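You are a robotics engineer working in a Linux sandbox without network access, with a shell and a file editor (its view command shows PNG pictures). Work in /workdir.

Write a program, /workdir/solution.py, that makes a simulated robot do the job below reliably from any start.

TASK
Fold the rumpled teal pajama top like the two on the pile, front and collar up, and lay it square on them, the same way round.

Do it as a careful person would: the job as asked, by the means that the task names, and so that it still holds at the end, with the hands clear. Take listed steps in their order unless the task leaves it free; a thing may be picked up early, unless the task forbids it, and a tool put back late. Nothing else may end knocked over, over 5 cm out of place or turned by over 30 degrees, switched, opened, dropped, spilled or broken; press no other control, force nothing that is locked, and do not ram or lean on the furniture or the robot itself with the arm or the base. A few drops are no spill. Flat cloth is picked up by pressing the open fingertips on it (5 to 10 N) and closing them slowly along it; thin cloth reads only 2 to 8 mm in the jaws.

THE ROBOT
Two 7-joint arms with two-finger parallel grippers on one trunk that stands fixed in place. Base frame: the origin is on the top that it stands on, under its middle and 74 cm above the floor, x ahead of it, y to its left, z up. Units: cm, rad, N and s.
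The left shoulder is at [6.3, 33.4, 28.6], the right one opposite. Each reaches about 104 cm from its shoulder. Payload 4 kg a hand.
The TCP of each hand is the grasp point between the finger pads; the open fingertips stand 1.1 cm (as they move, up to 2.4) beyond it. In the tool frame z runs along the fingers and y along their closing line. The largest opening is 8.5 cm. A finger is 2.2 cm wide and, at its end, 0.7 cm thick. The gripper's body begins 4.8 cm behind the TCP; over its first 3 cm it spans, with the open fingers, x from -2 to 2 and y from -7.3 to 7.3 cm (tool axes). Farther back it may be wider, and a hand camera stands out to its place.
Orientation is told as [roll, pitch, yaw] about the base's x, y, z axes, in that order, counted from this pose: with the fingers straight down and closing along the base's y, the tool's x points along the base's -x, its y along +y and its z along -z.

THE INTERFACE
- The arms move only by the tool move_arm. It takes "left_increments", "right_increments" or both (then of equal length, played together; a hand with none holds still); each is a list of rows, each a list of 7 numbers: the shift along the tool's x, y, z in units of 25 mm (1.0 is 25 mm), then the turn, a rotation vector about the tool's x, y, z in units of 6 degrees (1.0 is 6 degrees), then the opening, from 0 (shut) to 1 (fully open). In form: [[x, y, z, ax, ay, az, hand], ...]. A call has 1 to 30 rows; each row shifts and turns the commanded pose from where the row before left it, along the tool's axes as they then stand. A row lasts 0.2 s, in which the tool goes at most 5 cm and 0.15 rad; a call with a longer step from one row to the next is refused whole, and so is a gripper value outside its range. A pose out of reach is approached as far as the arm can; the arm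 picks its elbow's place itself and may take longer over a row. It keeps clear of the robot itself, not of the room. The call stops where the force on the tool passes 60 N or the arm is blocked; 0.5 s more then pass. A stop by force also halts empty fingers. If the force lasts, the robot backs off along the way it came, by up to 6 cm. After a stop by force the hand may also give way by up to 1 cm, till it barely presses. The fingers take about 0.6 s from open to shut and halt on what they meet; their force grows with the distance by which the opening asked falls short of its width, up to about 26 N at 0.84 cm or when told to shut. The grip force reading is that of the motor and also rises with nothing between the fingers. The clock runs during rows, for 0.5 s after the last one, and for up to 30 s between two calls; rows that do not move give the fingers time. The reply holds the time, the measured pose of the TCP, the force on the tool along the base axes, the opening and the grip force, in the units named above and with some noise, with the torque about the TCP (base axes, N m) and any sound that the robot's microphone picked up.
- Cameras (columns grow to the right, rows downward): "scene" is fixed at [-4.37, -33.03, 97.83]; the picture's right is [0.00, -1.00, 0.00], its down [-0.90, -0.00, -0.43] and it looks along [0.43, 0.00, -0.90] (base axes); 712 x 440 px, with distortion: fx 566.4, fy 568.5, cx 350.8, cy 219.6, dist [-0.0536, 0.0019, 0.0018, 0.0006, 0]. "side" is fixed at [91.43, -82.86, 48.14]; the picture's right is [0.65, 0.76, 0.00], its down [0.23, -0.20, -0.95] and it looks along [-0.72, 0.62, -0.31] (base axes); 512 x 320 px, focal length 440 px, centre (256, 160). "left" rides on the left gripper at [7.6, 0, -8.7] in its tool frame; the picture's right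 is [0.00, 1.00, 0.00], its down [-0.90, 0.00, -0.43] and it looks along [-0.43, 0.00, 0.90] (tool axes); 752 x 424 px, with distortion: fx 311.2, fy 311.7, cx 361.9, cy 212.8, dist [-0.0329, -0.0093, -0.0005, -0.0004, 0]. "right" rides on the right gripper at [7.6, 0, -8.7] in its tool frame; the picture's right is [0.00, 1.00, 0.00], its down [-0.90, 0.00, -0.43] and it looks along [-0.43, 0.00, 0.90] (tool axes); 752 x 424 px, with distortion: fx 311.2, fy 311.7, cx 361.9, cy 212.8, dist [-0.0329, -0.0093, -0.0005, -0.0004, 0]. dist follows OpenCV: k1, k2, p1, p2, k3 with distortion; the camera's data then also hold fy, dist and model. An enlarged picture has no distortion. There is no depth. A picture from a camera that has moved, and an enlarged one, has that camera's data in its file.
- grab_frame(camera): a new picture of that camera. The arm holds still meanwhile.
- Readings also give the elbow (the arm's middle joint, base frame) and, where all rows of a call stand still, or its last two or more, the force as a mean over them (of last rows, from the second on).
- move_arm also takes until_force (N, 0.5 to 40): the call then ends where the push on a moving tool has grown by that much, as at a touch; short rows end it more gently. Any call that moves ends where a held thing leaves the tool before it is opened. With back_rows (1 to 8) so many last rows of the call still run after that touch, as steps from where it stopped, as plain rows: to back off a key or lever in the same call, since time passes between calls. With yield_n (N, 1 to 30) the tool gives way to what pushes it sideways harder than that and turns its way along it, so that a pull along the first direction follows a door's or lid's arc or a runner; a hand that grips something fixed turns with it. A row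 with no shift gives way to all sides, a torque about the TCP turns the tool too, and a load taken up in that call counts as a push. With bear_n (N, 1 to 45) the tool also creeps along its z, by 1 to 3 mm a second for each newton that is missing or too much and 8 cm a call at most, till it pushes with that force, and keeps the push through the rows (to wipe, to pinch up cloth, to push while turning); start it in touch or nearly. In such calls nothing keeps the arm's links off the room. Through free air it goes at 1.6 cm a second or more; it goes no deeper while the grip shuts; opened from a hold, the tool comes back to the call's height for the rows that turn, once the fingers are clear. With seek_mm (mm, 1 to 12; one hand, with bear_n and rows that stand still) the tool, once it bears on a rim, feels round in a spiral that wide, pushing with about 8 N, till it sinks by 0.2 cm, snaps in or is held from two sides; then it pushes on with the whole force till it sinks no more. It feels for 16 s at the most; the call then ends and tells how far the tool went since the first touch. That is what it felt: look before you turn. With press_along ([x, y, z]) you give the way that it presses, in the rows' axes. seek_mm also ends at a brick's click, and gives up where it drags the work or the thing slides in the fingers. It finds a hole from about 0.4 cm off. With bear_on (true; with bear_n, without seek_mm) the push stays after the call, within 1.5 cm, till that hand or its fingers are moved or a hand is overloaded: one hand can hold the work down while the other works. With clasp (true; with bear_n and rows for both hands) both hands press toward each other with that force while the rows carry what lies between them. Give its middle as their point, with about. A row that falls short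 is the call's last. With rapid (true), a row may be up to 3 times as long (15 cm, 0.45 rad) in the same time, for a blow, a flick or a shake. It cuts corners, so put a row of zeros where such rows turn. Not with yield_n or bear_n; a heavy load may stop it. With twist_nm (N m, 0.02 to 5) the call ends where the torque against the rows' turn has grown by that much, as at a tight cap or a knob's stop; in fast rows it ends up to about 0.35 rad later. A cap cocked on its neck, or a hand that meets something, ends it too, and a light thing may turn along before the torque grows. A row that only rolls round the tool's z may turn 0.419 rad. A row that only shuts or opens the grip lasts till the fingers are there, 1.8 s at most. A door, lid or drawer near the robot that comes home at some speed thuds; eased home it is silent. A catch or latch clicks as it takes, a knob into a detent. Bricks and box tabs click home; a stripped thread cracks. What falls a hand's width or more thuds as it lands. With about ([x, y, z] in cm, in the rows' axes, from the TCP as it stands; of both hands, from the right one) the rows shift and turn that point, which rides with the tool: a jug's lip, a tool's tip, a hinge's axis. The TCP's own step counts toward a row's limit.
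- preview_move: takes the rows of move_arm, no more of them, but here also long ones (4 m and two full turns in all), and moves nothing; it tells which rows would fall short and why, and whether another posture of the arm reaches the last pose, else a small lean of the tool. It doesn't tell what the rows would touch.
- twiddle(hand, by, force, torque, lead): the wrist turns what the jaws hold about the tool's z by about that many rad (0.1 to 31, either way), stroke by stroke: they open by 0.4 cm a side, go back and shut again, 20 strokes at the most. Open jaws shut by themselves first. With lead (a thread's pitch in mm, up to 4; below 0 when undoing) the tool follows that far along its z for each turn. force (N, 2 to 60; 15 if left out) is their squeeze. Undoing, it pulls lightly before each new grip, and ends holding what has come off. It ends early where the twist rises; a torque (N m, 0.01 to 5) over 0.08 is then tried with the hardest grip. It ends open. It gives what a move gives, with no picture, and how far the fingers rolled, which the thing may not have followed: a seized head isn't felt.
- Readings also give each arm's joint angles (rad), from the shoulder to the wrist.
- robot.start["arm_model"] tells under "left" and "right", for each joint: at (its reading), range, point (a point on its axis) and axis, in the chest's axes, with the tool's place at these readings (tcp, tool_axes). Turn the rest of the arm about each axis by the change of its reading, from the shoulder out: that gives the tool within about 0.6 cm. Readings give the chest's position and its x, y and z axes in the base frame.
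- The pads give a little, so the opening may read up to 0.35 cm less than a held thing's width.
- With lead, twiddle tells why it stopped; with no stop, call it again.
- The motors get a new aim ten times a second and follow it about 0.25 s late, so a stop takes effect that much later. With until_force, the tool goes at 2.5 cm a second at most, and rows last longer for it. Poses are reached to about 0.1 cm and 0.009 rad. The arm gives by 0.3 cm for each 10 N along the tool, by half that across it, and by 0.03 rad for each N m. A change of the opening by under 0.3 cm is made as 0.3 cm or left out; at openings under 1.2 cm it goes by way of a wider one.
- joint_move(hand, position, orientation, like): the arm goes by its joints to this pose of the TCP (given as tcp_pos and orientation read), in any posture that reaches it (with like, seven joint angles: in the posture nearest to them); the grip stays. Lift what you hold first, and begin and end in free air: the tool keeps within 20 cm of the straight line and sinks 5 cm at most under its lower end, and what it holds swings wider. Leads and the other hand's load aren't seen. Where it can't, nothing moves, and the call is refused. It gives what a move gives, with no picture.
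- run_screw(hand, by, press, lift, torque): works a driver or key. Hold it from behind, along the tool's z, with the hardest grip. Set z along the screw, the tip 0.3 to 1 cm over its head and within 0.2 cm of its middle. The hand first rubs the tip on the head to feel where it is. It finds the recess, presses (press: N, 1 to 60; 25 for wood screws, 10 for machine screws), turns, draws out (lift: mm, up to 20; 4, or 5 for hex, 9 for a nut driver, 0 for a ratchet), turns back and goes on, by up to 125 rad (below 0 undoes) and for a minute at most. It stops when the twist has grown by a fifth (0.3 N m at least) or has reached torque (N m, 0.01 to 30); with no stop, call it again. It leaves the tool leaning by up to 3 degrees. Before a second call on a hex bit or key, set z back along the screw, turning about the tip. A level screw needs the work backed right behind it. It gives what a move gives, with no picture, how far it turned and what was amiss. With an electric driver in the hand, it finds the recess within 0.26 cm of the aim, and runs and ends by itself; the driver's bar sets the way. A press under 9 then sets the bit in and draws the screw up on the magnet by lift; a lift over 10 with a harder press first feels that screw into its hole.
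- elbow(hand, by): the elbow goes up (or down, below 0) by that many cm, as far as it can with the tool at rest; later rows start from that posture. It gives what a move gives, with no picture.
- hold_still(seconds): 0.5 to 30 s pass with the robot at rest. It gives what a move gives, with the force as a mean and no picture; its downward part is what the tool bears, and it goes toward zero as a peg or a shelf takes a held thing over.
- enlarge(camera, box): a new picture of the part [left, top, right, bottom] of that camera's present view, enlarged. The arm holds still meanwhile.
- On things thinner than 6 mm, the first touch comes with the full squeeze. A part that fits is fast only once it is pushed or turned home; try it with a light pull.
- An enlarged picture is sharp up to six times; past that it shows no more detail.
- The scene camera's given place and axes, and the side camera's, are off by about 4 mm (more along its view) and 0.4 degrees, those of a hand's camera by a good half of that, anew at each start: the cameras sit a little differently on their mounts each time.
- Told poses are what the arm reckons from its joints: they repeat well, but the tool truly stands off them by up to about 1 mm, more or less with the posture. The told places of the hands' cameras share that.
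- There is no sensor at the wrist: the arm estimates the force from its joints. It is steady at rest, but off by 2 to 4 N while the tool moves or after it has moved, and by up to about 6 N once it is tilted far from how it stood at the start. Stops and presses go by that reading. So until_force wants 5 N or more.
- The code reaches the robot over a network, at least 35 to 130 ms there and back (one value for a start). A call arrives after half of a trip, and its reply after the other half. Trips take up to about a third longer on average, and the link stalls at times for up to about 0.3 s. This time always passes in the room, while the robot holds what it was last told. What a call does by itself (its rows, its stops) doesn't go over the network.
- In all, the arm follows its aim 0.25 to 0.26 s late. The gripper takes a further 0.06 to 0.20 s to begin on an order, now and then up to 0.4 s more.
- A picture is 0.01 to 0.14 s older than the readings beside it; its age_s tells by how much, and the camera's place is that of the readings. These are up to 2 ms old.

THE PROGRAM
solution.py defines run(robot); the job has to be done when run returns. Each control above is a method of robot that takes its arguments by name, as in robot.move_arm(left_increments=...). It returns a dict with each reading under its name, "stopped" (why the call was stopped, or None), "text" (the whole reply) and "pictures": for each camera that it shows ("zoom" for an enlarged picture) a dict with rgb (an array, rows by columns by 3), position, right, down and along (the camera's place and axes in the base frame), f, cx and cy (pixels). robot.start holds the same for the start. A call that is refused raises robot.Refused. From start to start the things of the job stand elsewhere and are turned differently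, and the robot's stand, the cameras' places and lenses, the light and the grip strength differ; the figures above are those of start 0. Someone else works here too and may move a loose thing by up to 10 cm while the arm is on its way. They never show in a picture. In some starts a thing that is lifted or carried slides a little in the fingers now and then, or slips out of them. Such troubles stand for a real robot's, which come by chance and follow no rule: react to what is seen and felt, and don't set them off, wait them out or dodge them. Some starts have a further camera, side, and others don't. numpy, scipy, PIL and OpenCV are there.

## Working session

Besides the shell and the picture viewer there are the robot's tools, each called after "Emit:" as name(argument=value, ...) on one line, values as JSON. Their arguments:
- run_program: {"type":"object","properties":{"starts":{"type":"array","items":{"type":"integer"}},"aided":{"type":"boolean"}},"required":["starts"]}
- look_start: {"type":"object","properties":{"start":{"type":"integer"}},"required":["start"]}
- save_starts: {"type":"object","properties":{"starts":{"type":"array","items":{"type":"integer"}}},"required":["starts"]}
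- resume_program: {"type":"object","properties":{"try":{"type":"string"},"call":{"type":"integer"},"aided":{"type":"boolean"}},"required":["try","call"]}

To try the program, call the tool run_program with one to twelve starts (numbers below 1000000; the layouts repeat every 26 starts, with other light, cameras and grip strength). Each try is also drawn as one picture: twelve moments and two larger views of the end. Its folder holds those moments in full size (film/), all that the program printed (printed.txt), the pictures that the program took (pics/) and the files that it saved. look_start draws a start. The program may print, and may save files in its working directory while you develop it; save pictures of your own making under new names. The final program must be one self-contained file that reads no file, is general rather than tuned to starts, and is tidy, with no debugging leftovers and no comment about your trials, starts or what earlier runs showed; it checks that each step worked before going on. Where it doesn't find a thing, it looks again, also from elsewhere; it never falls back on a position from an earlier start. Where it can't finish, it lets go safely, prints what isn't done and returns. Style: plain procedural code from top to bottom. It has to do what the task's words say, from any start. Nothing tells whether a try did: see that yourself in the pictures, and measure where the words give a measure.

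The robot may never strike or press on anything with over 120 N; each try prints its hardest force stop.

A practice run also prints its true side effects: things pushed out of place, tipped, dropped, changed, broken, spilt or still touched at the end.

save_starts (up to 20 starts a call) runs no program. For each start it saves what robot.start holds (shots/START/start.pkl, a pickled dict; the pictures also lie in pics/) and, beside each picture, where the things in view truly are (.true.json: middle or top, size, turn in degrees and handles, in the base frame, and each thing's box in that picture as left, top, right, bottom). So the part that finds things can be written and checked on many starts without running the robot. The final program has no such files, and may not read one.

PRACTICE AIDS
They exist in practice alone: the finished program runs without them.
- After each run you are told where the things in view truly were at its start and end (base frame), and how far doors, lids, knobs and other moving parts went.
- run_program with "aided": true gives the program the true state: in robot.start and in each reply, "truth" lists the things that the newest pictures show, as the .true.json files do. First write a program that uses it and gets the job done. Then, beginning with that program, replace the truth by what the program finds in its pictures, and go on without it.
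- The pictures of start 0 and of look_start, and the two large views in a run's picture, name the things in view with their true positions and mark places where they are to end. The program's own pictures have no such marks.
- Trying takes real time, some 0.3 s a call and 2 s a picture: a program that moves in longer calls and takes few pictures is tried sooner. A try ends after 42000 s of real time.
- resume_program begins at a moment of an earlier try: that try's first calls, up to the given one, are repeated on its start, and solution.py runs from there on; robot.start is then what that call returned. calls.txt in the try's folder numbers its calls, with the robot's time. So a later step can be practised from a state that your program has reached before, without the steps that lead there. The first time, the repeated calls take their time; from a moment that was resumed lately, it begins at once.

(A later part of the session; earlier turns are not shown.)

```bash
cd /workdir; cat dev/exp.py; cat dev/dbg.py; cat dev/viz.py
```

```text
import sys; sys.path.insert(0,'/workdir/dev')
from core import *
from dbg import *
import lib
A=lib.A
def pinch(rig,G,depth=2.,gap=3.,z0=0,mode=1,turn=0):
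    pts={h:A(*(p+n*(depth-gap/2)),z0+.15,finger_yaw(h,p,n,turn),gap) for h,(p,n) in G.items()}
    leans,bad=choose_leans(pts,level=True);rig.robot.say('pinch',leans,bad)
    P={h:A(*pts[h],*leans[h]) for h in G};r=lib.retract(gap)
    for h in G: P[h][2]+=1.1*np.sin(np.radians(norm(leans[h])))-r
    glide(rig,{h:[shifted(P[h],rise=14)[:5]] for h in G},rapid=True,step=9)
    play(rig,{h:[shifted(P[h],rise=r) for r in (6,1.6,.7,0)] for h in G})
    W=[(.3,gap*.45),(1,0)]
    play(rig,{h:[shifted(P[h],G[h][1]*gap/2*t,r*t,g) for t,g in W] for h in G})
def arc(pose,q,z1,H,dyaw=0,n=6):
    return [A(*(pose[:2]+(q-pose[:2])*(1-np.cos(t))/2),pose[2]+(z1-pose[2])*t/np.pi+H*np.sin(t),pose[3]+dyaw*t/np.pi,0) for t in np.linspace(0,np.pi,n+1)[1:]]
def letgo(P,n,sweep=3.5): return [P+[*(n*.3),0,0,1.5],P+[*(n*1.),0,0,2.5],P+[*(n*(1+sweep/2)),0,0,2.5],P+[*(n*(1+sweep)),.2,0,2.5],P+[*(n*(2+sweep)),4,0,2.5],P+[*(n*(2+sweep)),12,0,2.5]]
def look(rig,c,h='right',height=55):
    b=lib.Bot(SimpleNamespace(start=rig.reply,joint_move=rig.robot.joint_move,move_arm=rig.robot.move_arm,Refused=rig.robot.Refused));b.say=lambda *a:0
    o=OTHER[h]
    b.jmove(o,lib.viewpose(o,lib.SH[o]+way(40 if o=='left' else -40)*45,42,3));b.jmove(h,lib.viewpose(h,c,height,3))
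    rig.reply=rig.robot.move_arm(**{h+'_increments':[[0,0,0,0,0,0,1]]})
    rig.pose={k:read_pose(rig.reply,k,8.5 if k==h else 3) for k in HANDS};rig.robot.grab_frame(camera=h)

def begin(robot):
    robot=Spy(robot);r=robot.hold_still(seconds=.5)
    return robot,SimpleNamespace(robot=robot,reply=r,pose={h:read_pose(r,h,r[h+'_finger_gap']) for h in HANDS})
def snap(rig,p,h='left'):
    for c in ('side',h): rig.robot.grab_frame(camera=c)
def aimcam(rig,h,cam,target):
    """place the camera of hand h at cam looking at target"""
    z=unit(A(target)-A(cam));r=unit(np.cross(z,[0,0,1]));d=np.cross(z,r)
    C=np.array([r,d,z]).T;M=np.array([[0,1,0],[-.9,0,-.436],[-.436,0,.9]]).T;R=C@M.T
    pos=A(cam)-R@A(7.6,0,-8.7)
    try:
        rig.reply=rig.robot.joint_move(hand=h,position=pos.tolist(),orientation=Rotation.from_matrix(R@DOWN).as_euler('xyz').tolist());rig.pose[h]=read_pose(rig.reply,h,3)
    except rig.robot.Refused: pass
def trailer(path,tail,ell):
    """headings of a towed body along a path of points"""
    out=[]
    for p in path:
        d=unit(p-tail);tail=p-d*ell;out.append(angle(d))
    return np.array(out)
def poly(pts,ds=3):
    out=[]
    for a,b in zip(pts[:-1],pts[1:]):
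        n=int(np.ceil(norm(b-a)/ds));out+=list(np.linspace(a,b,n+1)[1:])
    return np.array(out)
import time,pickle,os
import numpy as np
from types import SimpleNamespace
np.set_printoptions(suppress=True,linewidth=200)
class Spy:
    """wraps the robot, logs calls"""
    def __init__(s,robot):
        s._r=robot;s.log=open('log.txt','a');s.start=robot.start;s.Refused=robot.Refused;s.truth=robot.start.get('truth');s.t=robot.start.get('time',0) or 0;s.n=0;s.k=0;s.pile=None;s.seen(robot.start)
    def say(s,*a): print(*a,file=s.log,flush=True)
    def seen(s,r):
        s.truth=r.get('truth') or s.truth
        for t in s.truth or []:
            if t['name'].startswith('folded') and t['centre'][2]>2: s.pile=t
    def shirt(s):
        for t in s.truth or []:
            if t['name'].startswith('teal'): return t
    def __getattr__(s,name):
        f=getattr(s._r,name)
        def g(**kw):
            t=time.time()
            try: r=f(**kw)
            except s.Refused as e: s.say('REFUSED',name,e);raise
            s.seen(r)
            if name=='preview_move': return r
            s.k+=1
            if name in('grab_frame','enlarge'):
                s.n+=1;c=list(r['pictures'].values())[0];T=s.shirt();pickle.dump((c,T),open(f"p{s.n:02d}_{kw['camera']}.pkl",'wb'))
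                s.say(f"#{s.k} pic p{s.n:02d} {kw['camera']}",*([T['own_corners'],'neck',T['neck'],'open',T['lies_open'],'top',T['top_z']] if T else []));return r
            hs=[h for h in('left','right') if h+'_increments' in kw or kw.get('hand')==h]
            n=len(kw.get(hs[0]+'_increments',[])) if hs else 0
            s.say(f"#{s.k} {name} t={r['time']:.1f} (+{r['time']-s.t:.1f}, {n} rows) real {time.time()-t:.0f}s",r['stopped'] or '');s.t=r['time']
            for h in hs: s.say('    ',h[0],r[h+'_tcp_pos'],np.degrees(r[h+'_orientation']).round(),'F',r[h+'_force'],'gap',r[h+'_finger_gap'],r[h+'_grasp_force'],'q',np.round(r[h+'_joint angles'],1))
            for l in r['text'].split('\n'):
                if not l.startswith(('left_','right_','time','chest')) and 'joints allow a turn' not in l: s.say('     !',l[:250])
            return r
        return g
def startno(): return int(os.getcwd().split('start')[-1].split('_')[0])
import numpy as np, cv2, json, pickle
def load(path):
    d=json.load(open(path[:-4]+'.json'))
    d={k:(np.array(v) if isinstance(v,list) else v) for k,v in d.items()}
    d['rgb']=cv2.imread(path)[...,::-1].copy();return d
def project(c,P):
    D=np.asarray(P,float)-c['position']
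    z=D@c['along'];zz=np.maximum(z,1e-3);x=D@c['right']/zz;y=D@c['down']/zz
    r2=x*x+y*y;ok=(z>1)&(r2<2.6)
    if 'dist' in c:
        k1,k2,p1,p2,k3=c['dist'];s=1+k1*r2+k2*r2**2+k3*r2**3
        x,y=x*s+2*p1*x*y+p2*(r2+2*x*x),y*s+p1*(r2+2*y*y)+2*p2*x*y
    u=c['f']*x+c['cx'];v=c.get('fy',c['f'])*y+c['cy']
    return np.where(ok,u,-9),np.where(ok,v,-9)
def top(c,x0=-30,x1=110,y0=-95,y1=95,s=3,z=0):
    X,Y=np.meshgrid(np.arange(x1,x0,-1/s),np.arange(y1,y0,-1/s),indexing='ij')
    u,v=project(c,np.stack([X,Y,0*X+z],-1))
    return cv2.remap(c['rgb'],u.astype('f4'),v.astype('f4'),cv2.INTER_LINEAR)
def grid(ims,n):
    ims=list(ims)
    while len(ims)%n: ims.append(np.zeros_like(ims[0]))
    return np.vstack([np.hstack(ims[i:i+n]) for i in range(0,len(ims),n)])
def save(p,im): cv2.imwrite(p,im[...,::-1],[1,90])
```

```bash
cd /workdir; for f in runs/010_start18 runs/014_start18 runs/015_start18 runs/017_start0 runs/009_start18; do echo "=== $f"; cat $f/solution.py; done; echo; cat dev/lib.py
```

```text
=== runs/010_start18
import sys; sys.path.insert(0,'/workdir/dev')
from lib import *
def snap(b,name):
    for c in ('side','scene'):
        try: b.pic(c,name)
        except b.robot.Refused: pass
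def fold(b,G,lineo,linen,H=.45,zend=1.5,tag='fold',z0=0,snapit=False):
    """G: hand->(point, ridge); mirror about the line"""
    pinch(b,{h:(p,yawfor(h,p,r)) for h,(p,r) in G.items()},z0=z0)
    W={}
    for h,(p,r) in G.items():
        d=(p-lineo)@linen;q=p-2*d*linen
        W[h]=arc(p,q,.5,zend,abs(d)*H*2*.8)
    b.move(**{h:w+letgo() for h,w in W.items()},tag=tag)
def run(robot):
    b=Bot(robot);b.pic('right');T=b.shirt();K=A(T['own_corners'])[:,:2]
    i,j=(0,1) if K[0][1]>K[1][1] else (1,0)
    u=unit(K[i]-K[j]);v=perp(u)
    if v@(A(T['centre'][:2])-K[i])<0: v=-v
    pa,pb=K[i]-u*1.2+v*1.2,K[j]+u*1.2+v*1.2;w=norm(pa-pb);b.say('w',w)
    d=dirn(150);u2=dirn(60);e=A(24,-4);turn=60-ang(u)
    yl,yr=yawfor('left',pa,ang(u),turn),yawfor('right',pb,ang(u),turn)
    pinch(b,{'left':(pa,yl),'right':(pb,yr)})
    L=41;WL=layway(e+u2*w/2,d,L,6,yaw=yl+turn);WR=layway(e-u2*w/2,d,L,6,yaw=yr+turn)
    b.move(left=[dict(d=[0,0,20])]+WL[:2],right=[dict(d=[0,0,20])]+WR[:2],tag='hang');snap(b,'hang')
    b.move(left=WL[2:]+letgo(),right=WR[2:]+letgo(),tag='lay')
    look(b,(48,-15),'flat');T=b.shirt();K=A(T['own_corners'])[:,:2]
    err,F,sg=frame_from(T,[0,1,2,3,4]);b.say('frame',err,F.o,F.hd)
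    if err>3.5: return
    for s in (1,-1):
        cuff=max(K[2:],key=lambda p:s*(p@F.ex));cp=cuff-s*F.ex*1.8-F.ey*1.
        fold(b,{'left':(F(s*13.7,2),F.hd),'right':(cp,F.hd)},F(s*9.3,0),F.ex,tag='side')
        look(b,(48,-15),'side')
    G={'left':(F(-6.8,2),F.hd+90),'right':(F(6.8,2),F.hd+90)}
    W={};V={};X={}
    for h,(p,r) in G.items():
        l=F.ex*(20 if h=='left' else -20);y=yawfor(h,p,r);q=p+F.ey*2*(19.6-2)
        W[h]=[dict(s=[*p,8,y,*l,3])]
        V[h]=[dict(z=1.6,n=2),dict(z=.55,n=2),dict(g=0,n=3,ramp=True,d=[0,0,.04]),dict(d=[0,0,.02],n=1)]
        X[h]=[dict(w,base=l) for w in arc(p,q,.6,2.2,14)]+letgo()
    b.move(**W,tag='over');b.move(**V,tag='pinch');b.move(**X,tag='cross')
    look(b,(48,-15),'cross')
    pile=max((t for t in b.truth if t['name'].startswith('folded')),key=lambda t:t['centre'][2]);b.say(pile)
    P=Fr(pile['centre'][:2],pile['yaw']+90)
    p=F(0,22);y=yawfor('right',p,F.hd+90);turn=near(P.hd+90,y)-y
    pinch(b,{'right':(p,y)},gap=3.5,z0=.3)
    end=P(0,-11.45+2.4);Lh=21;s0=end+P.ey*(Lh+3)
    b.move(right=[dict(p=[*F(0,26),12]),dict(p=[*F(0,38),Lh+6]),dict(p=[*s0,Lh+6.5],yaw=y+turn),dict(n=2,d=[0,0,.1])],tag='carry');snap(b,'carry')
    b.move(right=[dict(p=[*(s0-P.ey*6),Lh]),dict(p=[*(end+P.ey*2),8]),dict(p=[*end,6])]+letgo(),tag='put')
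    look(b,(75,-28),'end',h='right',height=45)
=== runs/014_start18
import sys; sys.path.insert(0,'/workdir/dev')
from exp import *
def run(robot):
    robot,rig=begin(robot)
    robot.grab_frame(camera='right');T=robot.shirt()
    err,F,sg=lib.frame_from(T,[0,1,4]);F.o=F(-.3,-.9)
    for s in (-1,1):
        K=A(robot.shirt()['own_corners'])[:,:2];idx=3 if s==1 else 2
        cn=unit(-s*F.ex*.84+F.ey*.54) if s==1 else F.ex
        ce=K[idx]-cn*.7+(unit(-s*F.ex*.54-F.ey*.84)*2.5 if s==1 else -F.ey*2)
        he=F(s*15.5,2.2)
        pinch(rig,{'left':(he,-s*F.ex),'right':(ce,cn)},mode=1,depth=2.3)
        W={}
        for h,q,dy,H in (('left',F(s*5.3,2.2),0,3.5),('right',F(s*.3,30.5),60 if s==1 else -30,8)):
            w=arc(rig.pose[h],q,1.4,H,dy);W[h]=w+letgo(w[-1],-s*F.ex)
        glide(rig,W)
        look(rig,(50,-15))
    K=A(robot.shirt()['own_corners'])[:,:2];b0=(K[:2].mean(0)-F.o)@F.ey-.3;robot.say('b0',b0)
    pinch(rig,{'left':(F(-6.5,b0),F.ey),'right':(F(6.5,b0),F.ey)},z0=.1,depth=2.3,mode=1)
    W={}
    for h in HANDS:
        P=rig.pose[h];d=36.8-(P[:2]-F.o)@F.ey
        w=arc(P,P[:2]+d*F.ey,2.2,14);W[h]=w+letgo(w[-1],F.ey)
    glide(rig,W)
    look(rig,(58,-20));aimcam(rig,'left',(62,-2,38),(88,-35,10))
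    P=lib.Fr([84.2,-30.8],136);N=A(robot.shirt()['neck'][:2])
    pinch(rig,{'right':(N,-F.ey)},depth=5,gap=4.5,z0=.05,turn=-20)
    y=rig.pose['right'][3];y2=y+nearest(P.hd-F.hd-180,0,360)
    end=P(0,10.35-5);Lh=17;s0=end-P.ey*(Lh+3);p=rig.pose['right'][:2]
    glide(rig,{'right':[A(*(p-F.ey*2),8,y,0),A(*(p-F.ey*8),16,y,0),A(*(p-F.ey*15),Lh+7,y,0),A(*s0,Lh+7.5,y2,0)]},step=3)
    snap(rig,0)
    e=A(*end,5.8,y2,0)
    glide(rig,{'right':[A(*(s0+P.ey*2),Lh+4.5,y2,0),A(*(s0+P.ey*9),Lh-1,y2,0)]},step=3);snap(rig,0)
    glide(rig,{'right':[A(*(end-P.ey*2),8,y2,0),e]+letgo(e,P.ey)},step=3)
    look(rig,(82,-30),height=42)
=== runs/015_start18
import sys; sys.path.insert(0,'/workdir/dev')
from exp import *
def run(robot):
    robot,rig=begin(robot)
    robot.grab_frame(camera='right');T=robot.shirt()
    N=A(T['neck'][:2]);F=lib.Fr(N,-28.7);F.o=F(0,-41.4)
    pinch(rig,{'left':(F(-6.7,41.9),-F.ey),'right':(F(6.7,41.9),-F.ey)},z0=.05,depth=3.2,gap=3.5)
    W={}
    for h in HANDS:
        P=rig.pose[h];d=(P[:2]-F.o)@F.ey-2.2
        w=arc(P,P[:2]-d*F.ey,1.8,14,n=8);W[h]=w+letgo(w[-1],-F.ey)
    glide(rig,W)
    look(rig,(40,-10));aimcam(rig,'left',(62,12,38),(78,-28,-8))
    P=lib.Fr([84.2,-30.8],136);N=A(robot.shirt()['neck'][:2]);E=N+F.ey*21.4
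    pinch(rig,{'right':(E,-F.ey)},depth=3,gap=4,z0=.1)
    p=rig.pose['right'][:2];y=rig.pose['right'][3]
    end=P(0,-11.45+2.5);path=poly([p,P(0,30),end]);hd=trailer(path,p-F.ey*15,15)
    b=(path-P.o)@P.ey;z=np.interp(-b,[-26,-15,-6,2,9],[2.5,9,9,6.5,5.4])
    W=[A(*q,zz,y+a-F.hd,0) for q,zz,a in zip(path,z,hd)]
    k=np.argmax(b<14);glide(rig,{'right':W[:k+1]});snap(rig,0)
    k2=np.argmax(b<3);glide(rig,{'right':W[k+1:k2+1]});snap(rig,0)
    glide(rig,{'right':W[k2+1:]+letgo(W[-1],-P.ey,2)})
    look(rig,(82,-30),height=42)
=== runs/017_start0
import sys; sys.path.insert(0,'/workdir/dev')
from core import *
from dbg import *
def run(robot):
    robot=Spy(robot);r=robot.start
    rig=SimpleNamespace(robot=robot,reply=r,pose={h:read_pose(r,h,8.5) for h in HANDS})
    at=lambda h,a,d:SHOULDER[h][:2]+way(a if h=='left' else -a)*d
    order=sorted(HANDS,key=lambda h:-abs(rig.pose[h][1]))
    for h in order: swing(rig,h,view_pose(h,at(h,45,58),52))
    for h in HANDS: robot.grab_frame(camera=h)
    for h in HANDS:
        for a,d in ((-5,66),(-45,42)):
            swing(rig,h,view_pose(h,at(h,a,d),52));robot.grab_frame(camera=h)
        swing(rig,h,view_pose(h,at(h,45,58),52))
    if startno()%26==6:
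        for a in (120,170,-150):
            swing(rig,'left',view_pose('left',at('left',a,30),52));robot.grab_frame(camera='left')
    if robot.pile:
        p=np.array(robot.pile['centre'][:2]);h='left' if p[1]>0 else 'right'
        swing(rig,h,view_pose(h,p,45));robot.grab_frame(camera=h)
    pickle.dump(robot.pile,open('pile.pkl','wb'))
=== runs/009_start18
import sys; sys.path.insert(0,'/workdir/dev')
from lib import *
def two_lay(b,pa,pb,ra,rb,width,L,d,endmid,extra,ridge_along=True):
    """pinch pa (left) and pb (right), lay along d"""
    turn=near(ang(perp(d))-ang(pa-pb),0,180);u=dirn(ang(pa-pb)+turn)
    if u[1]<0: u=-u;turn=near(turn+180,0,360)
    yl,yr=yawfor('left',pa,ra,turn),yawfor('right',pb,rb,turn)
    pinch(b,{'left':(pa,yl),'right':(pb,yr)})
    yl2=near(ang(u)+(0 if ridge_along else 90),yl+turn);yr2=near(ang(u)+(0 if ridge_along else 90),yr+turn)
    b.move(left=[dict(d=[0,0,12])]+layway(endmid+u*width/2,d,L,extra,yaw=yl2)[:2],right=[dict(d=[0,0,12])]+layway(endmid-u*width/2,d,L,extra,yaw=yr2)[:2],tag='hang')
    b.pic('side','hang2');b.pic('scene','hang2')
    b.move(left=layway(endmid+u*width/2,d,L,extra)[2:]+letgo(),right=layway(endmid-u*width/2,d,L,extra)[2:]+letgo(),tag='lay')
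def run(robot):
    b=Bot(robot);T=b.shirt();f,th=heap_frame(T);s=startno()
    v=[1,3,7,8,11,13,18,21,22,27,29,33].index(s)
    home(b)
    if v<6:
        p=f((29.4,-15.8));out=th+100;tw=[0,60,120,180,240,300][v]
        yaw=yawfor('right',p,out);pinch(b,{'right':(p,yaw)})
        d=dirn(-25);y2=near(yaw-out+ang(d)+tw,190,360)
        b.move(right=[dict(d=[0,0,15])]+layway((68,-25),d,43,8,yaw=y2)+letgo(),left=dict(s=viewpose('left',(30,70))),tag='trail')
        look(b,(45,-12),'trail');T=b.shirt();K=A(T['own_corners'])[:,:2];c=A(T['centre'][:2])
        i,j=(0,1) if K[0][1]>K[1][1] else (1,0)
        pa,pb=K[i]+unit(c-K[i])*1.5,K[j]+unit(c-K[j])*1.5
        if norm(pa-pb)<15: return
        d=dirn(160);two_lay(b,pa,pb,ang(c-K[i]),ang(c-K[j]),28,42,d,A(28,-5),8,v%2==0)
    else:
        p=f((19.2,-29.3));out=th+205;tw=[0,60,120,180,240,300][v-6]
        yaw=yawfor('right',p,out);pinch(b,{'right':(p,yaw)})
        d=dirn(-70);y2=near(yaw-out+ang(d)+tw,190,360)
        b.move(right=[dict(d=[0,0,15])]+layway((50,-42),d,51,8,yaw=y2,zend=3),left=dict(s=viewpose('left',(30,70))),tag='trail')
        b.jmove('left',viewpose('left',(38,-8)));b.pic('left','trail');T=b.shirt();K=A(T['own_corners'])[:,:2];c=A(T['centre'][:2])
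        k=1 if v%2 else 2;p=K[k]+unit(c-K[k])*1.5
        pinch(b,{'left':(p,yawfor('left',p,ang(c-K[k])))})
        d=dirn(160);u=dirn(70);w=46;L=30 if k==1 else 34;e=A(31,-4)
        yl=near(70,b.cmd['left'][3]);yr=near(70,b.cmd['right'][3])
        b.move(left=[dict(d=[0,0,12])]+layway(e+u*w/2,d,L,8,yaw=yl)+letgo(),right=[dict(d=[0,0,12])]+layway(e-u*w/2,d,L,8,yaw=yr)+letgo(),tag='diag')
        look(b,(45,-10),'diag');T=b.shirt();e,F,sg=frame_from(T,[2,3,4]);b.say('frame',e)
        if e>3: return
        pa,pb=F(14,36.8),F(-14,36.8)
        if pa[1]<pb[1]: pa,pb=pb,pa
        two_lay(b,pa,pb,F.hd+90,F.hd+90,27.5,38,dirn(160),A(30,-6),8)
    look(b,(45,-12),'flat')

import time, json, os, pickle
import numpy as np, cv2
from scipy.spatial.transform import Rotation as Rot
from viz import *
np.set_printoptions(suppress=True,linewidth=200)
R0=np.diag([-1.,1,-1]);TIP=2.33
A=lambda *a: np.array(a[0] if len(a)==1 else a,float)
SH={'left':A(6,33),'right':A(6,-33)};OTHER={'left':'right','right':'left'}
def unit(v): v=A(v);return v/np.linalg.norm(v)
def dirn(deg): return A(np.cos(np.radians(deg)),np.sin(np.radians(deg)))
def ang(v): return np.degrees(np.arctan2(v[1],v[0]))
def near(a,ref,per=180): return (a-ref+per/2)%per-per/2+ref
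def perp(v): return A(-v[1],v[0])
norm=np.linalg.norm
# pose = x y z (closed fingertips) yaw leanx leany gap(cm)
def rot(s): return (Rot.from_rotvec([s[5],-s[4],0],degrees=True)*Rot.from_euler('z',s[3],degrees=True)).as_matrix()@R0
def tcp(s): return s[:3]-TIP*rot(s)[:,2]
def az(h,p): return ang(A(p[:2])-SH[h])
def meas(r,h,ref=None):
    p=A(r[h+'_tcp_pos']);R=Rot.from_euler('xyz',r[h+'_orientation']).as_matrix()@R0
    z=R[:,2];lean=z[:2]/max(norm(z[:2]),1e-9)*np.degrees(np.arccos(np.clip(-z[2],-1,1)))
    M=Rot.from_rotvec([lean[1],-lean[0],0],degrees=True).as_matrix().T@R@R0
    if ref is None: ref=az(h,p)+180+np.degrees(r[h+'_joint angles'][6])*(1 if h=='right' else -1)
    return A(*(p+TIP*z),near(ang(M[:,0]),ref,360),*lean,min(8.5,r[h+'_finger_gap']) if r[h+'_grasp_force']<4 else 0)
def retract(gap): return 5.7-np.sqrt(5.7**2-(gap/2-.5)**2)-.03
def strain(h,p,lean):
    t=np.radians(norm(lean));z=A(*(A(lean)/max(norm(lean),1e-9)*np.sin(t)),-np.cos(t))
    w=A(p[:3])-33.3*z-A(*SH[h],28.6);d=norm(w);r=norm(w[:2]);dd=np.clip(d,25,73)
    e=np.arctan2(r,w[2])+np.arccos((dd*dd+31.4**2-42.1**2)/(2*dd*31.4))
    f=A(*(w[:2]/r*np.sin(e)),np.cos(e))
    return max(26.5-d,d-71,(np.degrees(np.arccos(f@z))-108)/3,12-r,0)
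def autolean(h,p,along=None,base=(0,0)):
    d=unit(A(p[:2])-SH[h]) if along is None else dirn(along)
    return min((A(base)+d*t for t in np.arange(-60,81,2.)),key=lambda l:strain(h,p,l)*100+norm(l-base))
def viewpose(h,target,height=55,gap=8.5):
    d=unit(A(target[:2])-SH[h]);s=A(0,0,0,ang(d)+180,*(d*25.5),gap);R=rot(s)
    cam=A(*(A(target[:2])-d*.18*height),height)
    s[:3]=cam-R@A(7.6,0,-8.7-TIP);return s
class Bot:
    def __init__(s,robot):
        s.robot=robot;s.r=robot.start;s.t0=time.time();s.n=0
        s.truth=s.r.get('truth')
        if 'left_tcp_pos' not in s.r: s.r=robot.hold_still(seconds=.5)
        s.cmd={h:meas(s.r,h) for h in SH};s.log=open('log.txt','a')
    def say(s,*a): print(*a,file=s.log,flush=True)
    def plan(s,h,way,step,turn):
        c=s.cmd[h].copy();out=[]
        for w in way:
            e=c.copy()
            if 's' in w: e[:len(w['s'])]=w['s']
            if 'p' in w: e[:len(w['p'])]=w['p']
            if 'z' in w: e[2]=w['z']
            if 'd' in w: e[:3]+=w['d']
            if 'yaw' in w: e[3]=w['yaw']
            if 'lean' in w: e[4:6]=w['lean']
            elif 'p' in w: e[4:6]=autolean(h,e,base=w.get('base',(0,0)))
            if 'g' in w: e[6]=w['g']
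            a=np.radians(abs(e[3]-c[3])+norm(e[4:6]-c[4:6]))
            n=max(w.get('n',1),int(np.ceil(norm(tcp(e)-tcp(c))/w.get('step',step))),int(np.ceil(a/turn)))
            out.append((c,e,n,w.get('ramp',False)));c=e
        return out
    def move(s,left=None,right=None,step=4.5,turn=.145,tag='',**kw):
        ways={h:(w if isinstance(w,list) else [w]) for h,w in (('left',left),('right',right)) if w is not None}
        pl={h:s.plan(h,w,step,turn) for h,w in ways.items()}
        K=max(len(v) for v in pl.values())
        ns=[max(v[k][2] for v in pl.values() if k<len(v)) for k in range(K)]
        poses={}
        for h,v in pl.items():
            L=[]
            for k,n in enumerate(ns):
                if k>=len(v): L+=[L[-1]]*n;continue
                c,e,_,ramp=v[k]
                for i in range(1,n+1):
                    x=c+(e-c)*i/n
                    if not ramp: x[6]=e[6]
                    L.append(x)
            poses[h]=L
        for a in range(0,sum(ns),30):
            args={}
            for h,L in poses.items():
                c=s.cmd[h];rows=[]
                for e in L[a:a+30]:
                    R=rot(c)
                    rows.append([float(x) for x in (*(R.T@(tcp(e)-tcp(c))/2.5),*(Rot.from_matrix(R.T@rot(e)).as_rotvec()/np.radians(6)),np.clip(e[6]/8.5,0,1))]);c=e
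                args[h+'_increments']=rows;s.cmd[h]=c.copy()
            t=time.time();t0=s.r['time']
            s.r=s.robot.move_arm(**args,**kw);s.report(tag,t,t0,poses,len(rows),'bear_n' in kw)
            if s.r['stopped']: break
        return s.r
    def jmove(s,h,e,like=None,tag='jm'):
        t=time.time();t0=s.r['time']
        if like is None:
            sg=1 if h=='right' else -1;a=az(h,e)
            like=[sg*np.radians(a),.3,0,1.5,0,1.,sg*np.radians(e[3]-a-180)]
        try: s.r=s.robot.joint_move(hand=h,position=[float(x) for x in tcp(e)],orientation=[float(x) for x in Rot.from_matrix(rot(e)@R0).as_euler('xyz')],like=[float(x) for x in like])
        except s.robot.Refused as x:
            s.say('refused',x);return s.move(**{h:dict(s=e[:6])})
        s.cmd[h][:6]=e[:6];s.report(tag,t,t0,[h])
    def report(s,tag,t,t0,hands,n=0,sync=False):
        r=s.r;s.truth=r.get('truth') or s.truth
        s.say(f"[{tag}] t={r['time']:.1f} (+{r['time']-t0:.1f}, {n} rows) real {time.time()-t:.0f}s",r['stopped'] or '')
        for h in hands:
            m=meas(r,h,s.cmd[h][3]);e=m-s.cmd[h]
            s.say('   ',h[0],m[:6].round(1),'err',e[:3].round(2),round(np.abs(e[3:6]).max(),1),'F',r[h+'_force'],'gap',r[h+'_finger_gap'],r[h+'_grasp_force'],'q',np.round(r[h+'_joint angles'],1))
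            if sync or r['stopped'] or 'out of reach' in r['text']: s.cmd[h][:6]=m[:6]
        for l in r['text'].split('\n'):
            if not l.startswith(('left_','right_','time','chest')) and 'joints allow' not in l: s.say('    !',l[:250])
    def pic(s,cam,name=None):
        x=s.robot.grab_frame(camera=cam);c=x['pictures'][cam];s.truth=x.get('truth') or s.truth
        T=s.shirt()
        if T and name: s.say('    pic',name,'own',T['own_corners'],'neck',T['neck'],'open',T['lies_open'],'top',T['top_z'])
        if name:
            s.n+=1;pickle.dump((c,T),open(f'p{s.n:02d}_{name}.pkl','wb'))
        return c
    def shirt(s):
        for t in s.truth or []:
            if t['name'].startswith('teal'): return t
def heap_frame(T):
    a=A([[31.8,-31.1],[29.9,-25.2],[37.1,-23.6],[18.3,-28.0],[27.8,-20.6]]);b=A(T['own_corners']+[T['neck']])[:,:2]
    za=(a-a.mean(0))@[1,1j];zb=(b-b.mean(0))@[1,1j];th=np.angle(np.sum(zb*za.conj()))
    def f(p): z=((A(p[:2])-a.mean(0))@[1,1j])*np.exp(1j*th);return A(z.real+b.mean(0)[0],z.imag+b.mean(0)[1])
    return f,np.degrees(th)
def startno(): return int(os.getcwd().split('start')[-1].split('_')[0])
def yawfor(h,p,ridge,turn=0):
    """yaw with this ridge such that the wrist is mid-range over a later turn"""
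    return near(ridge,az(h,p)+180-turn/2)
def home(b):
    for h,a in (('right',-10),('left',10)): b.jmove(h,viewpose(h,SH[h]+dirn(a)*55))
def pinch(b,G,gap=3.,z0=0,press=-.15,above=8,tag='pinch'):
    W={};V={}
    for h,(p,y) in G.items():
        l=autolean(h,[*p,0],along=y);t=np.radians(norm(l));low=z0+1.1*np.sin(t)-retract(gap)
        W[h]=[dict(s=[*p,z0+above,y,*l,gap])]
        V[h]=[dict(z=low+1.2,n=2),dict(z=low-press,n=2),dict(g=0,n=3,ramp=True,d=[0,0,.04]),dict(d=[0,0,.02],n=1)]
    b.move(**W,tag='over');b.move(**V,tag=tag)
def look(b,c,name,h=None,height=58):
    h=h or ('left' if c[1]>0 else 'right');o=OTHER[h]
    b.move(**{k:dict(p=[*b.cmd[k][:2],max(22,b.cmd[k][2])],g=8.5) for k in SH},tag='up')
    park=viewpose(o,SH[o]+dirn(40 if o=='left' else -40)*45,42)
    b.jmove(o,park);b.jmove(h,viewpose(h,c,height))
    return b.pic(h,name)
class Fr:
    def __init__(s,o,hd): s.o=A(o);s.hd=hd;s.ey=dirn(hd);s.ex=dirn(hd-90)
    def __call__(s,a,b): return s.o+a*s.ex+b*s.ey
def frame_from(T,idx):
    best=None
    for sg in (1,-1):
        K=A([[-15.3*sg,0],[15.3*sg,0],[24.7*sg,33],[-24.7*sg,33],[0,41.6]])[idx];P=A(T['own_corners']+[T['neck']])[idx,:2]
        za=(K-K.mean(0))@[1,1j];zb=(P-P.mean(0))@[1,1j];th=np.angle(np.sum(zb*za.conj()));e=np.abs(za*np.exp(1j*th)-zb).max()
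        o=P.mean(0)@[1,1j]-(K.mean(0)@[1,1j])*np.exp(1j*th)
        if best is None or e<best[0]: best=(e,Fr((o.real,o.imag),np.degrees(th)+90),sg)
    return best
def letgo(n=2,g=3,up=6): return [dict(g=g,n=n,ramp=True,d=[0,0,.3]),dict(d=[0,0,.2]),dict(d=[0,0,up])]
def arc(p,q,z0,z1,H,n=6):
    return [dict(p=[*(A(p)+(A(q)-A(p))*(1-np.cos(t))/2),z0+(z1-z0)*t/np.pi+H*np.sin(t)]) for t in np.linspace(0,np.pi,n+1)[1:]]
def variant(name):
    for i in range(100):
        try: os.close(os.open(f'/tmp/variant_{name}_{i}',os.O_CREAT|os.O_EXCL));return i
        except FileExistsError: pass
def layway(end,d,L,extra,zend=1.0,**first):
    """hang L long, touch down and drag along d so that the hand ends at `end`"""
    end=A(end);s=end-d*(L+extra)
    return [dict(p=[*s,L+2],**first),dict(n=2,d=[0,0,.1]),dict(p=[*(s+d*(8+extra*.6)),L-7]),dict(p=[*(end-d*(extra*.4+1)),zend+2]),dict(p=[*end,zend])]
```

```bash
cd /workdir; cat dev/tops.py dev/show.py; ls runs/009_start18 runs/017_start0 runs/015_start18 runs/014_start18 runs/010_start18; cat runs/009_start18/log.txt | cut -c1-250
```

```text
import sys,glob,pickle
from viz import *
# usage: tops.py ncols size_px half_cm globs... ; top-down view centred on the teal top
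n=int(sys.argv[1]);W=int(sys.argv[2]);H=float(sys.argv[3]);ims=[]
for g in sys.argv[4:]:
    for f in sorted(glob.glob('/workdir/runs/'+g)):
        c,T=pickle.load(open(f,'rb'));m=np.round(T['centre'][:2]) if T else (40,0);s=W/(2*H)
        t=top(c,m[0]-H,m[0]+H,m[1]-H,m[1]+H,s,z=.5 if not T else min(T['centre'][2],6))[:W,:W].copy()
        for k in range(-100,120,10):
            cv2.line(t,(0,int((m[0]+H-k)*s)),(8,int((m[0]+H-k)*s)),(0,0,255),2);cv2.line(t,(int((m[1]+H-k)*s),W),(int((m[1]+H-k)*s),W-8),(0,0,255),2)
        if T:
            for i,p in enumerate(T['own_corners']+[T['neck']]): cv2.circle(t,(int((m[1]+H-p[1])*s),int((m[0]+H-p[0])*s)),3,[(255,0,0),(255,0,0),(255,255,0),(255,255,0),(255,0,255)][i],-1)
        cv2.putText(t,f.split('runs/')[1].replace('start','').rsplit('.',1)[0]+(' %.2f'%T['lies_open'] if T else ''),(3,14),0,.5,(255,0,0),2);ims.append(t)
save('/tmp/a.jpg',grid(ims,n))
import sys,glob,pickle
from viz import *
# usage: show.py ncols width globs...
n=int(sys.argv[1]);W=int(sys.argv[2]);ims=[]
for g in sys.argv[3:]:
    for f in sorted(glob.glob('/workdir/runs/'+g)):
        im=pickle.load(open(f,'rb'))[0]['rgb'] if f.endswith('pkl') else cv2.imread(f)[...,::-1]
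        H=int(W*.58);s=min(W/im.shape[1],H/im.shape[0]);im=cv2.resize(im,None,fx=s,fy=s,interpolation=cv2.INTER_AREA)
        o=np.zeros((H,W,3),'u1');o[:im.shape[0],:im.shape[1]]=im[:H,:W]
        cv2.putText(o,f.split('runs/')[1].replace('start','').rsplit('.',1)[0],(3,14),0,.5,(255,0,0),2);ims.append(o)
save('/tmp/a.jpg',grid(ims,n))
runs/009_start18:
calls.txt
film
film.png
log.txt
p01_trail.pkl
p02_diag.pkl
p03_hang2.pkl
p04_hang2.pkl
p05_flat.pkl
pics
printed.txt
solution.py

runs/010_start18:
calls.txt
film
film.png
log.txt
p01_hang.pkl
p02_hang.pkl
p03_flat.pkl
pics
printed.txt
solution.py

runs/014_start18:
calls.txt
film
film.png
log.txt
p01_right.pkl
p02_right.pkl
p03_right.pkl
p04_right.pkl
p05_side.pkl
p06_left.pkl
p07_side.pkl
p08_left.pkl
p09_right.pkl
pics
printed.txt
solution.py

runs/015_start18:
calls.txt
film
film.png
log.txt
p01_right.pkl
p02_right.pkl
p03_side.pkl
p04_left.pkl
p05_side.pkl
p06_left.pkl
p07_right.pkl
pics
printed.txt
solution.py

runs/017_start0:
calls.txt
film
film.png
log.txt
p01_left.pkl
p02_right.pkl
p03_left.pkl
p04_left.pkl
p05_right.pkl
p06_right.pkl
p07_right.pkl
pics
pile.pkl
printed.txt
solution.py
[jm] t=8.3 (+8.3, 0 rows) real 7s 
    r [ 48.4 -40.5  41.8 169.9  25.2  -4.2] err [0.07 0.01 0.01] 0.2 F [0.0, -2.0, -1.1] gap 8.53 0.0 q [-0.4 -0.1 -0.2  1.6 -0.   1.2  0. ]
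[jm] t=15.9 (+7.6, 0 rows) real 7s 
    l [ 48.3  40.5  41.8 190.1  25.2   4.4] err [-0.01  0.01  0.06] 0.1 F [2.0, -0.8, -0.7] gap 8.53 0.1 q [-0.4 -0.1 -0.2  1.6 -0.   1.2  0. ]
[over] t=18.9 (+3.0, 12 rows) real 3s 
    r [ 52.4 -55.    8.  239.7  -0.2   0.1] err [-0.01 -0.01  0.02] 0.2 F [0.5, -1.5, 0.0] gap 3.08 0.1 q [-0.6  0.7 -0.2  1.5  0.2  0.9  1.3]
[pinch] t=26.7 (+7.8, 8 rows) real 201s 
    r [ 52.7 -55.1   0.5 239.5   0.4  -0.1] err [ 0.27 -0.11  0.32] 0.4 F [2.6, -2.3, 5.6] gap 0.32 16.3 q [-0.6  0.8 -0.2  1.6  0.2  0.7  1.3]
[trail] t=33.3 (+6.6, 30 rows) real 151s 
    l [ 23.5  59.9  41.7 237.   14.   21.4] err [ 0.04 -0.02 -0.06] 0.1 F [-0.3, -2.7, 1.7] gap 8.53 0.0 q [-0.7 -0.3  0.2  1.8  0.1  1.2 -0.1]
    r [ 30.9  10.4  50.8 289.8   6.3  12.2] err [-0.05 -0.02  0.01] 0.2 F [1.2, -0.5, -0.9] gap 0.32 16.0 q [ 0.7  0.4 -0.8  0.7  0.4  1.9  0.7]
[trail] t=37.6 (+4.3, 18 rows) real 102s 
    l [ 23.5  59.9  41.7 237.   14.   21.5] err [ 0.05 -0.03 -0.05] 0.2 F [-0.3, -2.7, 1.7] gap 8.53 0.0 q [-0.7 -0.3  0.2  1.8  0.1  1.2 -0.1]
    r [ 50.  -42.    3.  289.8   0.   -0.1] err [-0.05 -0.02 -0.05] 0.2 F [1.9, 1.0, -1.5] gap 0.28 15.7 q [-0.6  0.8 -0.6  1.8  0.6  0.7  1.6]
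[jm] t=42.1 (+4.5, 0 rows) real 85s 
    l [ 30.6   1.5  41.8 128.1  15.7 -20.2] err [0.02 0.01 0.01] 0.2 F [0.7, -1.1, 0.2] gap 8.53 0.0 q [ 0.7 -0.1 -0.2  1.7 -0.   1.2  0. ]
    pic trail own [[37.6, -10.8, 2.3], [38.9, -2.7, 0.2], [27.9, -2.5, 0.1], [49.5, -42.6, 2.6]] neck [39.8, -22.0, 0.2] open 0.43 top 4.7
[over] t=44.5 (+2.4, 8 rows) real 34s 
    l [ 28.9  -3.6   8.  132.6   0.    0. ] err [-0.02  0.02 -0.02] 0.1 F [0.2, -0.9, -0.7] gap 2.95 0.1 q [ 0.9  0.6 -0.2  1.8  0.1  0.7 -0.3]
[pinch] t=52.4 (+7.9, 8 rows) real 106s 
    l [ 29.   -3.7   0.3 132.5   0.1  -0.1] err [ 0.06 -0.08  0.15] 0.1 F [0.2, -1.2, 6.3] gap 0.36 12.5 q [ 0.9  0.7 -0.1  1.9  0.2  0.5 -0.3]
[diag] t=59.4 (+7.0, 30 rows) real 87s 
    l [42.8 16.3  3.1 70.1  0.3  0.1] err [-0.    0.08  0.05] 0.3 F [1.2, -1.0, 0.2] gap 0.32 12.0 q [ 0.2  0.6 -0.3  2.   0.4  0.6  1.1]
    r [ 27.  -27.    3.  250.   -7.6  -1.9] err [-0.13  0.02  0.01] 0.2 F [1.5, -1.1, 0.0] gap 0.28 14.9 q [-0.1  0.5 -0.4  2.4  0.5  0.4  0.4]
[diag] t=61.4 (+2.0, 7 rows) real 20s 
    l [38.8 17.6  7.5 70.2  0.1  0.2] err [-0.05  0.04  0.02] 0.2 F [1.8, -1.5, -0.4] gap 3.04 0.0 q [ 0.1  0.5 -0.4  2.1  0.3  0.6  1.2]
    r [ 23.1 -25.6   7.5 250.  -12.5  -5.5] err [-0.08  0.03  0.02] 0.3 F [1.0, -2.0, -1.6] gap 3.0 0.0 q [-0.   0.4 -0.6  2.4  0.3  0.7  0.5]
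[up] t=62.9 (+1.5, 4 rows) real 1s 
    l [38.9 17.6 22.  69.8  0.2  0.2] err [0.02 0.01 0.01] 0.2 F [0.2, -1.6, -1.3] gap 8.53 0.1 q [ 0.   0.2 -0.5  1.8  0.1  1.1  1.3]
    r [ 23.1 -25.6  22.  249.9   0.1  -0. ] err [-0.03 -0.02  0.02] 0.1 F [0.7, -0.6, -1.0] gap 8.53 0.1 q [-0.3 -0.3 -0.5  2.3 -0.1  1.1  1.1]
[jm] t=67.2 (+4.3, 0 rows) real 3s 
    l [ 33.   55.7  28.8 219.8  19.5  16.2] err [-0.03  0.04  0.03] 0.2 F [0.6, 0.3, -0.2] gap 8.53 0.0 q [-1.  -0.2 -0.2  2.1 -0.1  0.8  0.1]
[jm] t=71.0 (+3.8, 0 rows) real 3s 
    r [ 34.2 -16.3  44.7 210.6  22.2  13. ] err [ 0.01  0.05 -0.06] 0.3 F [1.1, -0.1, -1.8] gap 8.53 0.1 q [ 0.5 -0.3 -0.   1.7 -0.   1.3  0. ]
    pic diag own [[56.2, -28.4, 0.2], [65.6, -0.7, 1.2], [39.1, 19.2, 0.1], [22.3, -25.7, 0.1]] neck [38.0, -5.7, 0.3] open 0.8 top 3.1
frame 0.8792932708945527
[over] t=76.1 (+5.1, 22 rows) real 4s 
    l [38.9  8.7  8.  69.5 -0.   0.4] err [ 0.   -0.01 -0.03] 0.4 F [-0.1, -0.7, -0.4] gap 2.95 0.0 q [ 0.   0.7 -1.   1.9  0.8  0.9  0.6]
    r [ 29.1 -17.5   8.  249.4  -0.2   0.1] err [-0.07  0.01 -0.01] 0.2 F [-0.1, -2.1, 0.2] gap 2.95 0.0 q [ 0.5  0.3 -0.1  2.3  0.   0.5  0.6]
[pinch] t=83.8 (+7.7, 8 rows) real 128s 
    l [38.9  8.6  0.5 69.4 -0.1  0.1] err [-0.03 -0.13  0.3 ] 0.2 F [-0.1, 0.0, 10.4] gap 0.8 6.4 q [ 0.1  0.9 -0.8  2.   0.9  0.8  0.4]
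    r [ 29.2 -17.4   0.5 249.4   0.1   0.3] err [0.04 0.07 0.32] 0.3 F [2.0, -1.7, 8.5] gap 0.69 4.5 q [ 0.6  0.5 -0.   2.4  0.1  0.2  0.6]
[hang] t=85.2 (+1.4, 17 rows) real 17s stopped in row 4 (left hand): the held thing left the tool; the commanded pose is now the measured one
    l [40.6  7.9 13.3 69.3  1.9 -0.8] err [-37.29  16.69 -26.8 ] 34.5 F [0.0, -0.9, 0.1] gap 0.0 17.6 q [-0.   0.7 -1.   1.8  0.7  1.   0.7]
    r [ 30.9 -18.3  13.3 249.6   0.6   0.2] err [-37.67  16.38 -26.77] 11.4 F [1.2, -1.3, -1.0] gap 0.32 40.8 q [ 0.5  0.2 -0.   2.2  0.   0.7  0.7]
    ! stopped in row 4 (left hand): the held thing left the tool; the commanded pose is now the measured one
    pic hang2 own [[50.6, -31.0, 0.2], [61.2, -3.9, 1.2], [34.5, 15.9, 0.1], [24.3, -19.8, 6.6]] neck [36.5, -8.6, 0.3] open 0.65 top 14.3
    pic hang2 own [[50.6, -31.0, 0.2], [61.2, -3.9, 1.2], [34.5, 15.9, 0.1], [24.2, -19.1, 6.7]] neck [36.4, -8.6, 0.3] open 0.65 top 14.3
[lay] t=90.8 (+5.6, 24 rows) real 51s 
    l [34.7  7.   7.5 69.2  0.  -0.2] err [0.03 0.04 0.01] 0.2 F [1.8, -1.8, 0.1] gap 3.0 0.0 q [ 0.1  0.7 -1.   2.   0.8  0.9  0.4]
    r [ 25.3 -18.9   7.5 249.6  -3.1  -2.5] err [ 0.03 -0.02  0.01] 0.2 F [0.5, -1.5, -1.4] gap 3.04 0.1 q [ 0.7  0.3  0.1  2.4 -0.   0.5  0.6]
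[up] t=92.2 (+1.4, 4 rows) real 1s 
    l [34.6  6.9 22.  69.2 -0.2 -0.3] err [-0.05  0.01 -0.03] 0.3 F [-0.1, -0.8, -0.2] gap 8.53 0.1 q [-0.1  0.5 -1.2  1.8  0.5  1.2  0.6]
    r [ 25.3 -18.9  22.1 249.5   0.1   0.1] err [0.05 0.   0.06] 0.1 F [0.1, -1.6, 0.2] gap 8.48 0.1 q [ 0.7 -0.1  0.1  2.2  0.   1.1  0.6]
[jm] t=95.8 (+3.6, 0 rows) real 3s 
    l [ 33.   55.8  28.8 220.3  19.2  16.3] err [-0.03  0.04 -0.01] 0.3 F [1.5, -1.1, 1.1] gap 8.53 0.1 q [-1.3 -0.2 -0.4  2.1 -0.2  0.8  0.2]
[jm] t=98.2 (+2.4, 0 rows) real 2s 
    r [ 33.9 -18.   44.8 208.2  22.4  11.8] err [-0.03 -0.    0.02] 0.2 F [0.6, 0.1, -1.0] gap 8.48 0.1 q [ 0.5 -0.3 -0.   1.7 -0.   1.3  0. ]
    pic flat own [[43.6, -41.0, 0.2], [61.5, -17.1, 1.2], [39.3, -22.0, 0.1], [21.0, -22.7, 0.2]] neck [42.0, -19.6, 1.9] open 0.44 top 5.1
```

```bash
cd /workdir/dev; python tops.py 6 320 36 '009_start*/p*trail.pkl' '009_start*/p*diag.pkl' '009_start*/p*flat.pkl'; cp /tmp/a.jpg /tmp/b.jpg; python show.py 4 480 '017_start*/p0[12]*.pkl' ; ls ../shots/0 ../shots/0/pics; cat ../shots/0/pics/*scene.true.json | head -c 3500
```

```text
../shots/0:
pics
start.pkl

../shots/0/pics:
000_left.json
000_left.png
000_left.true.json
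000_right.json
000_right.png
000_right.true.json
000_scene.json
000_scene.png
000_scene.true.json
000_side.json
000_side.png
000_side.true.json
{"time_s": 0.0, "things": [{"name": "teal pajama top", "centre": [30.4, -25.7, 2.2], "corners": [[30.1, -36.9, 1.5], [39.8, -27.1, 1.7], [29.3, -14.7, 1.1], [18.0, -29.1, 0.5]], "top_z": 6.5, "own_corners": [[31.8, -31.1, 0.3], [29.9, -25.2, 0.2], [37.1, -23.6, 0.1], [18.3, -28.0, 0.2]], "lies_open": 0.22, "neck": [27.8, -20.6, 0.2], "box": [244, 220, 355, 341]}, {"name": "folded pajama top", "centre": [57.7, -26.4, 3.1], "size": [18.9, 22.9, 2.1], "yaw": 1.0, "tilt": 0, "foot_top_z": [2.1, 4.2], "box": [256, 97, 371, 177]}, {"name": "folded pajama top", "centre": [57.6, -25.6, 1.0], "size": [18.9, 22.9, 2.1], "yaw": -1.0, "tilt": 0, "foot_top_z": [-0.2, 2.2], "box": [256, 122, 368, 182]}]}
```

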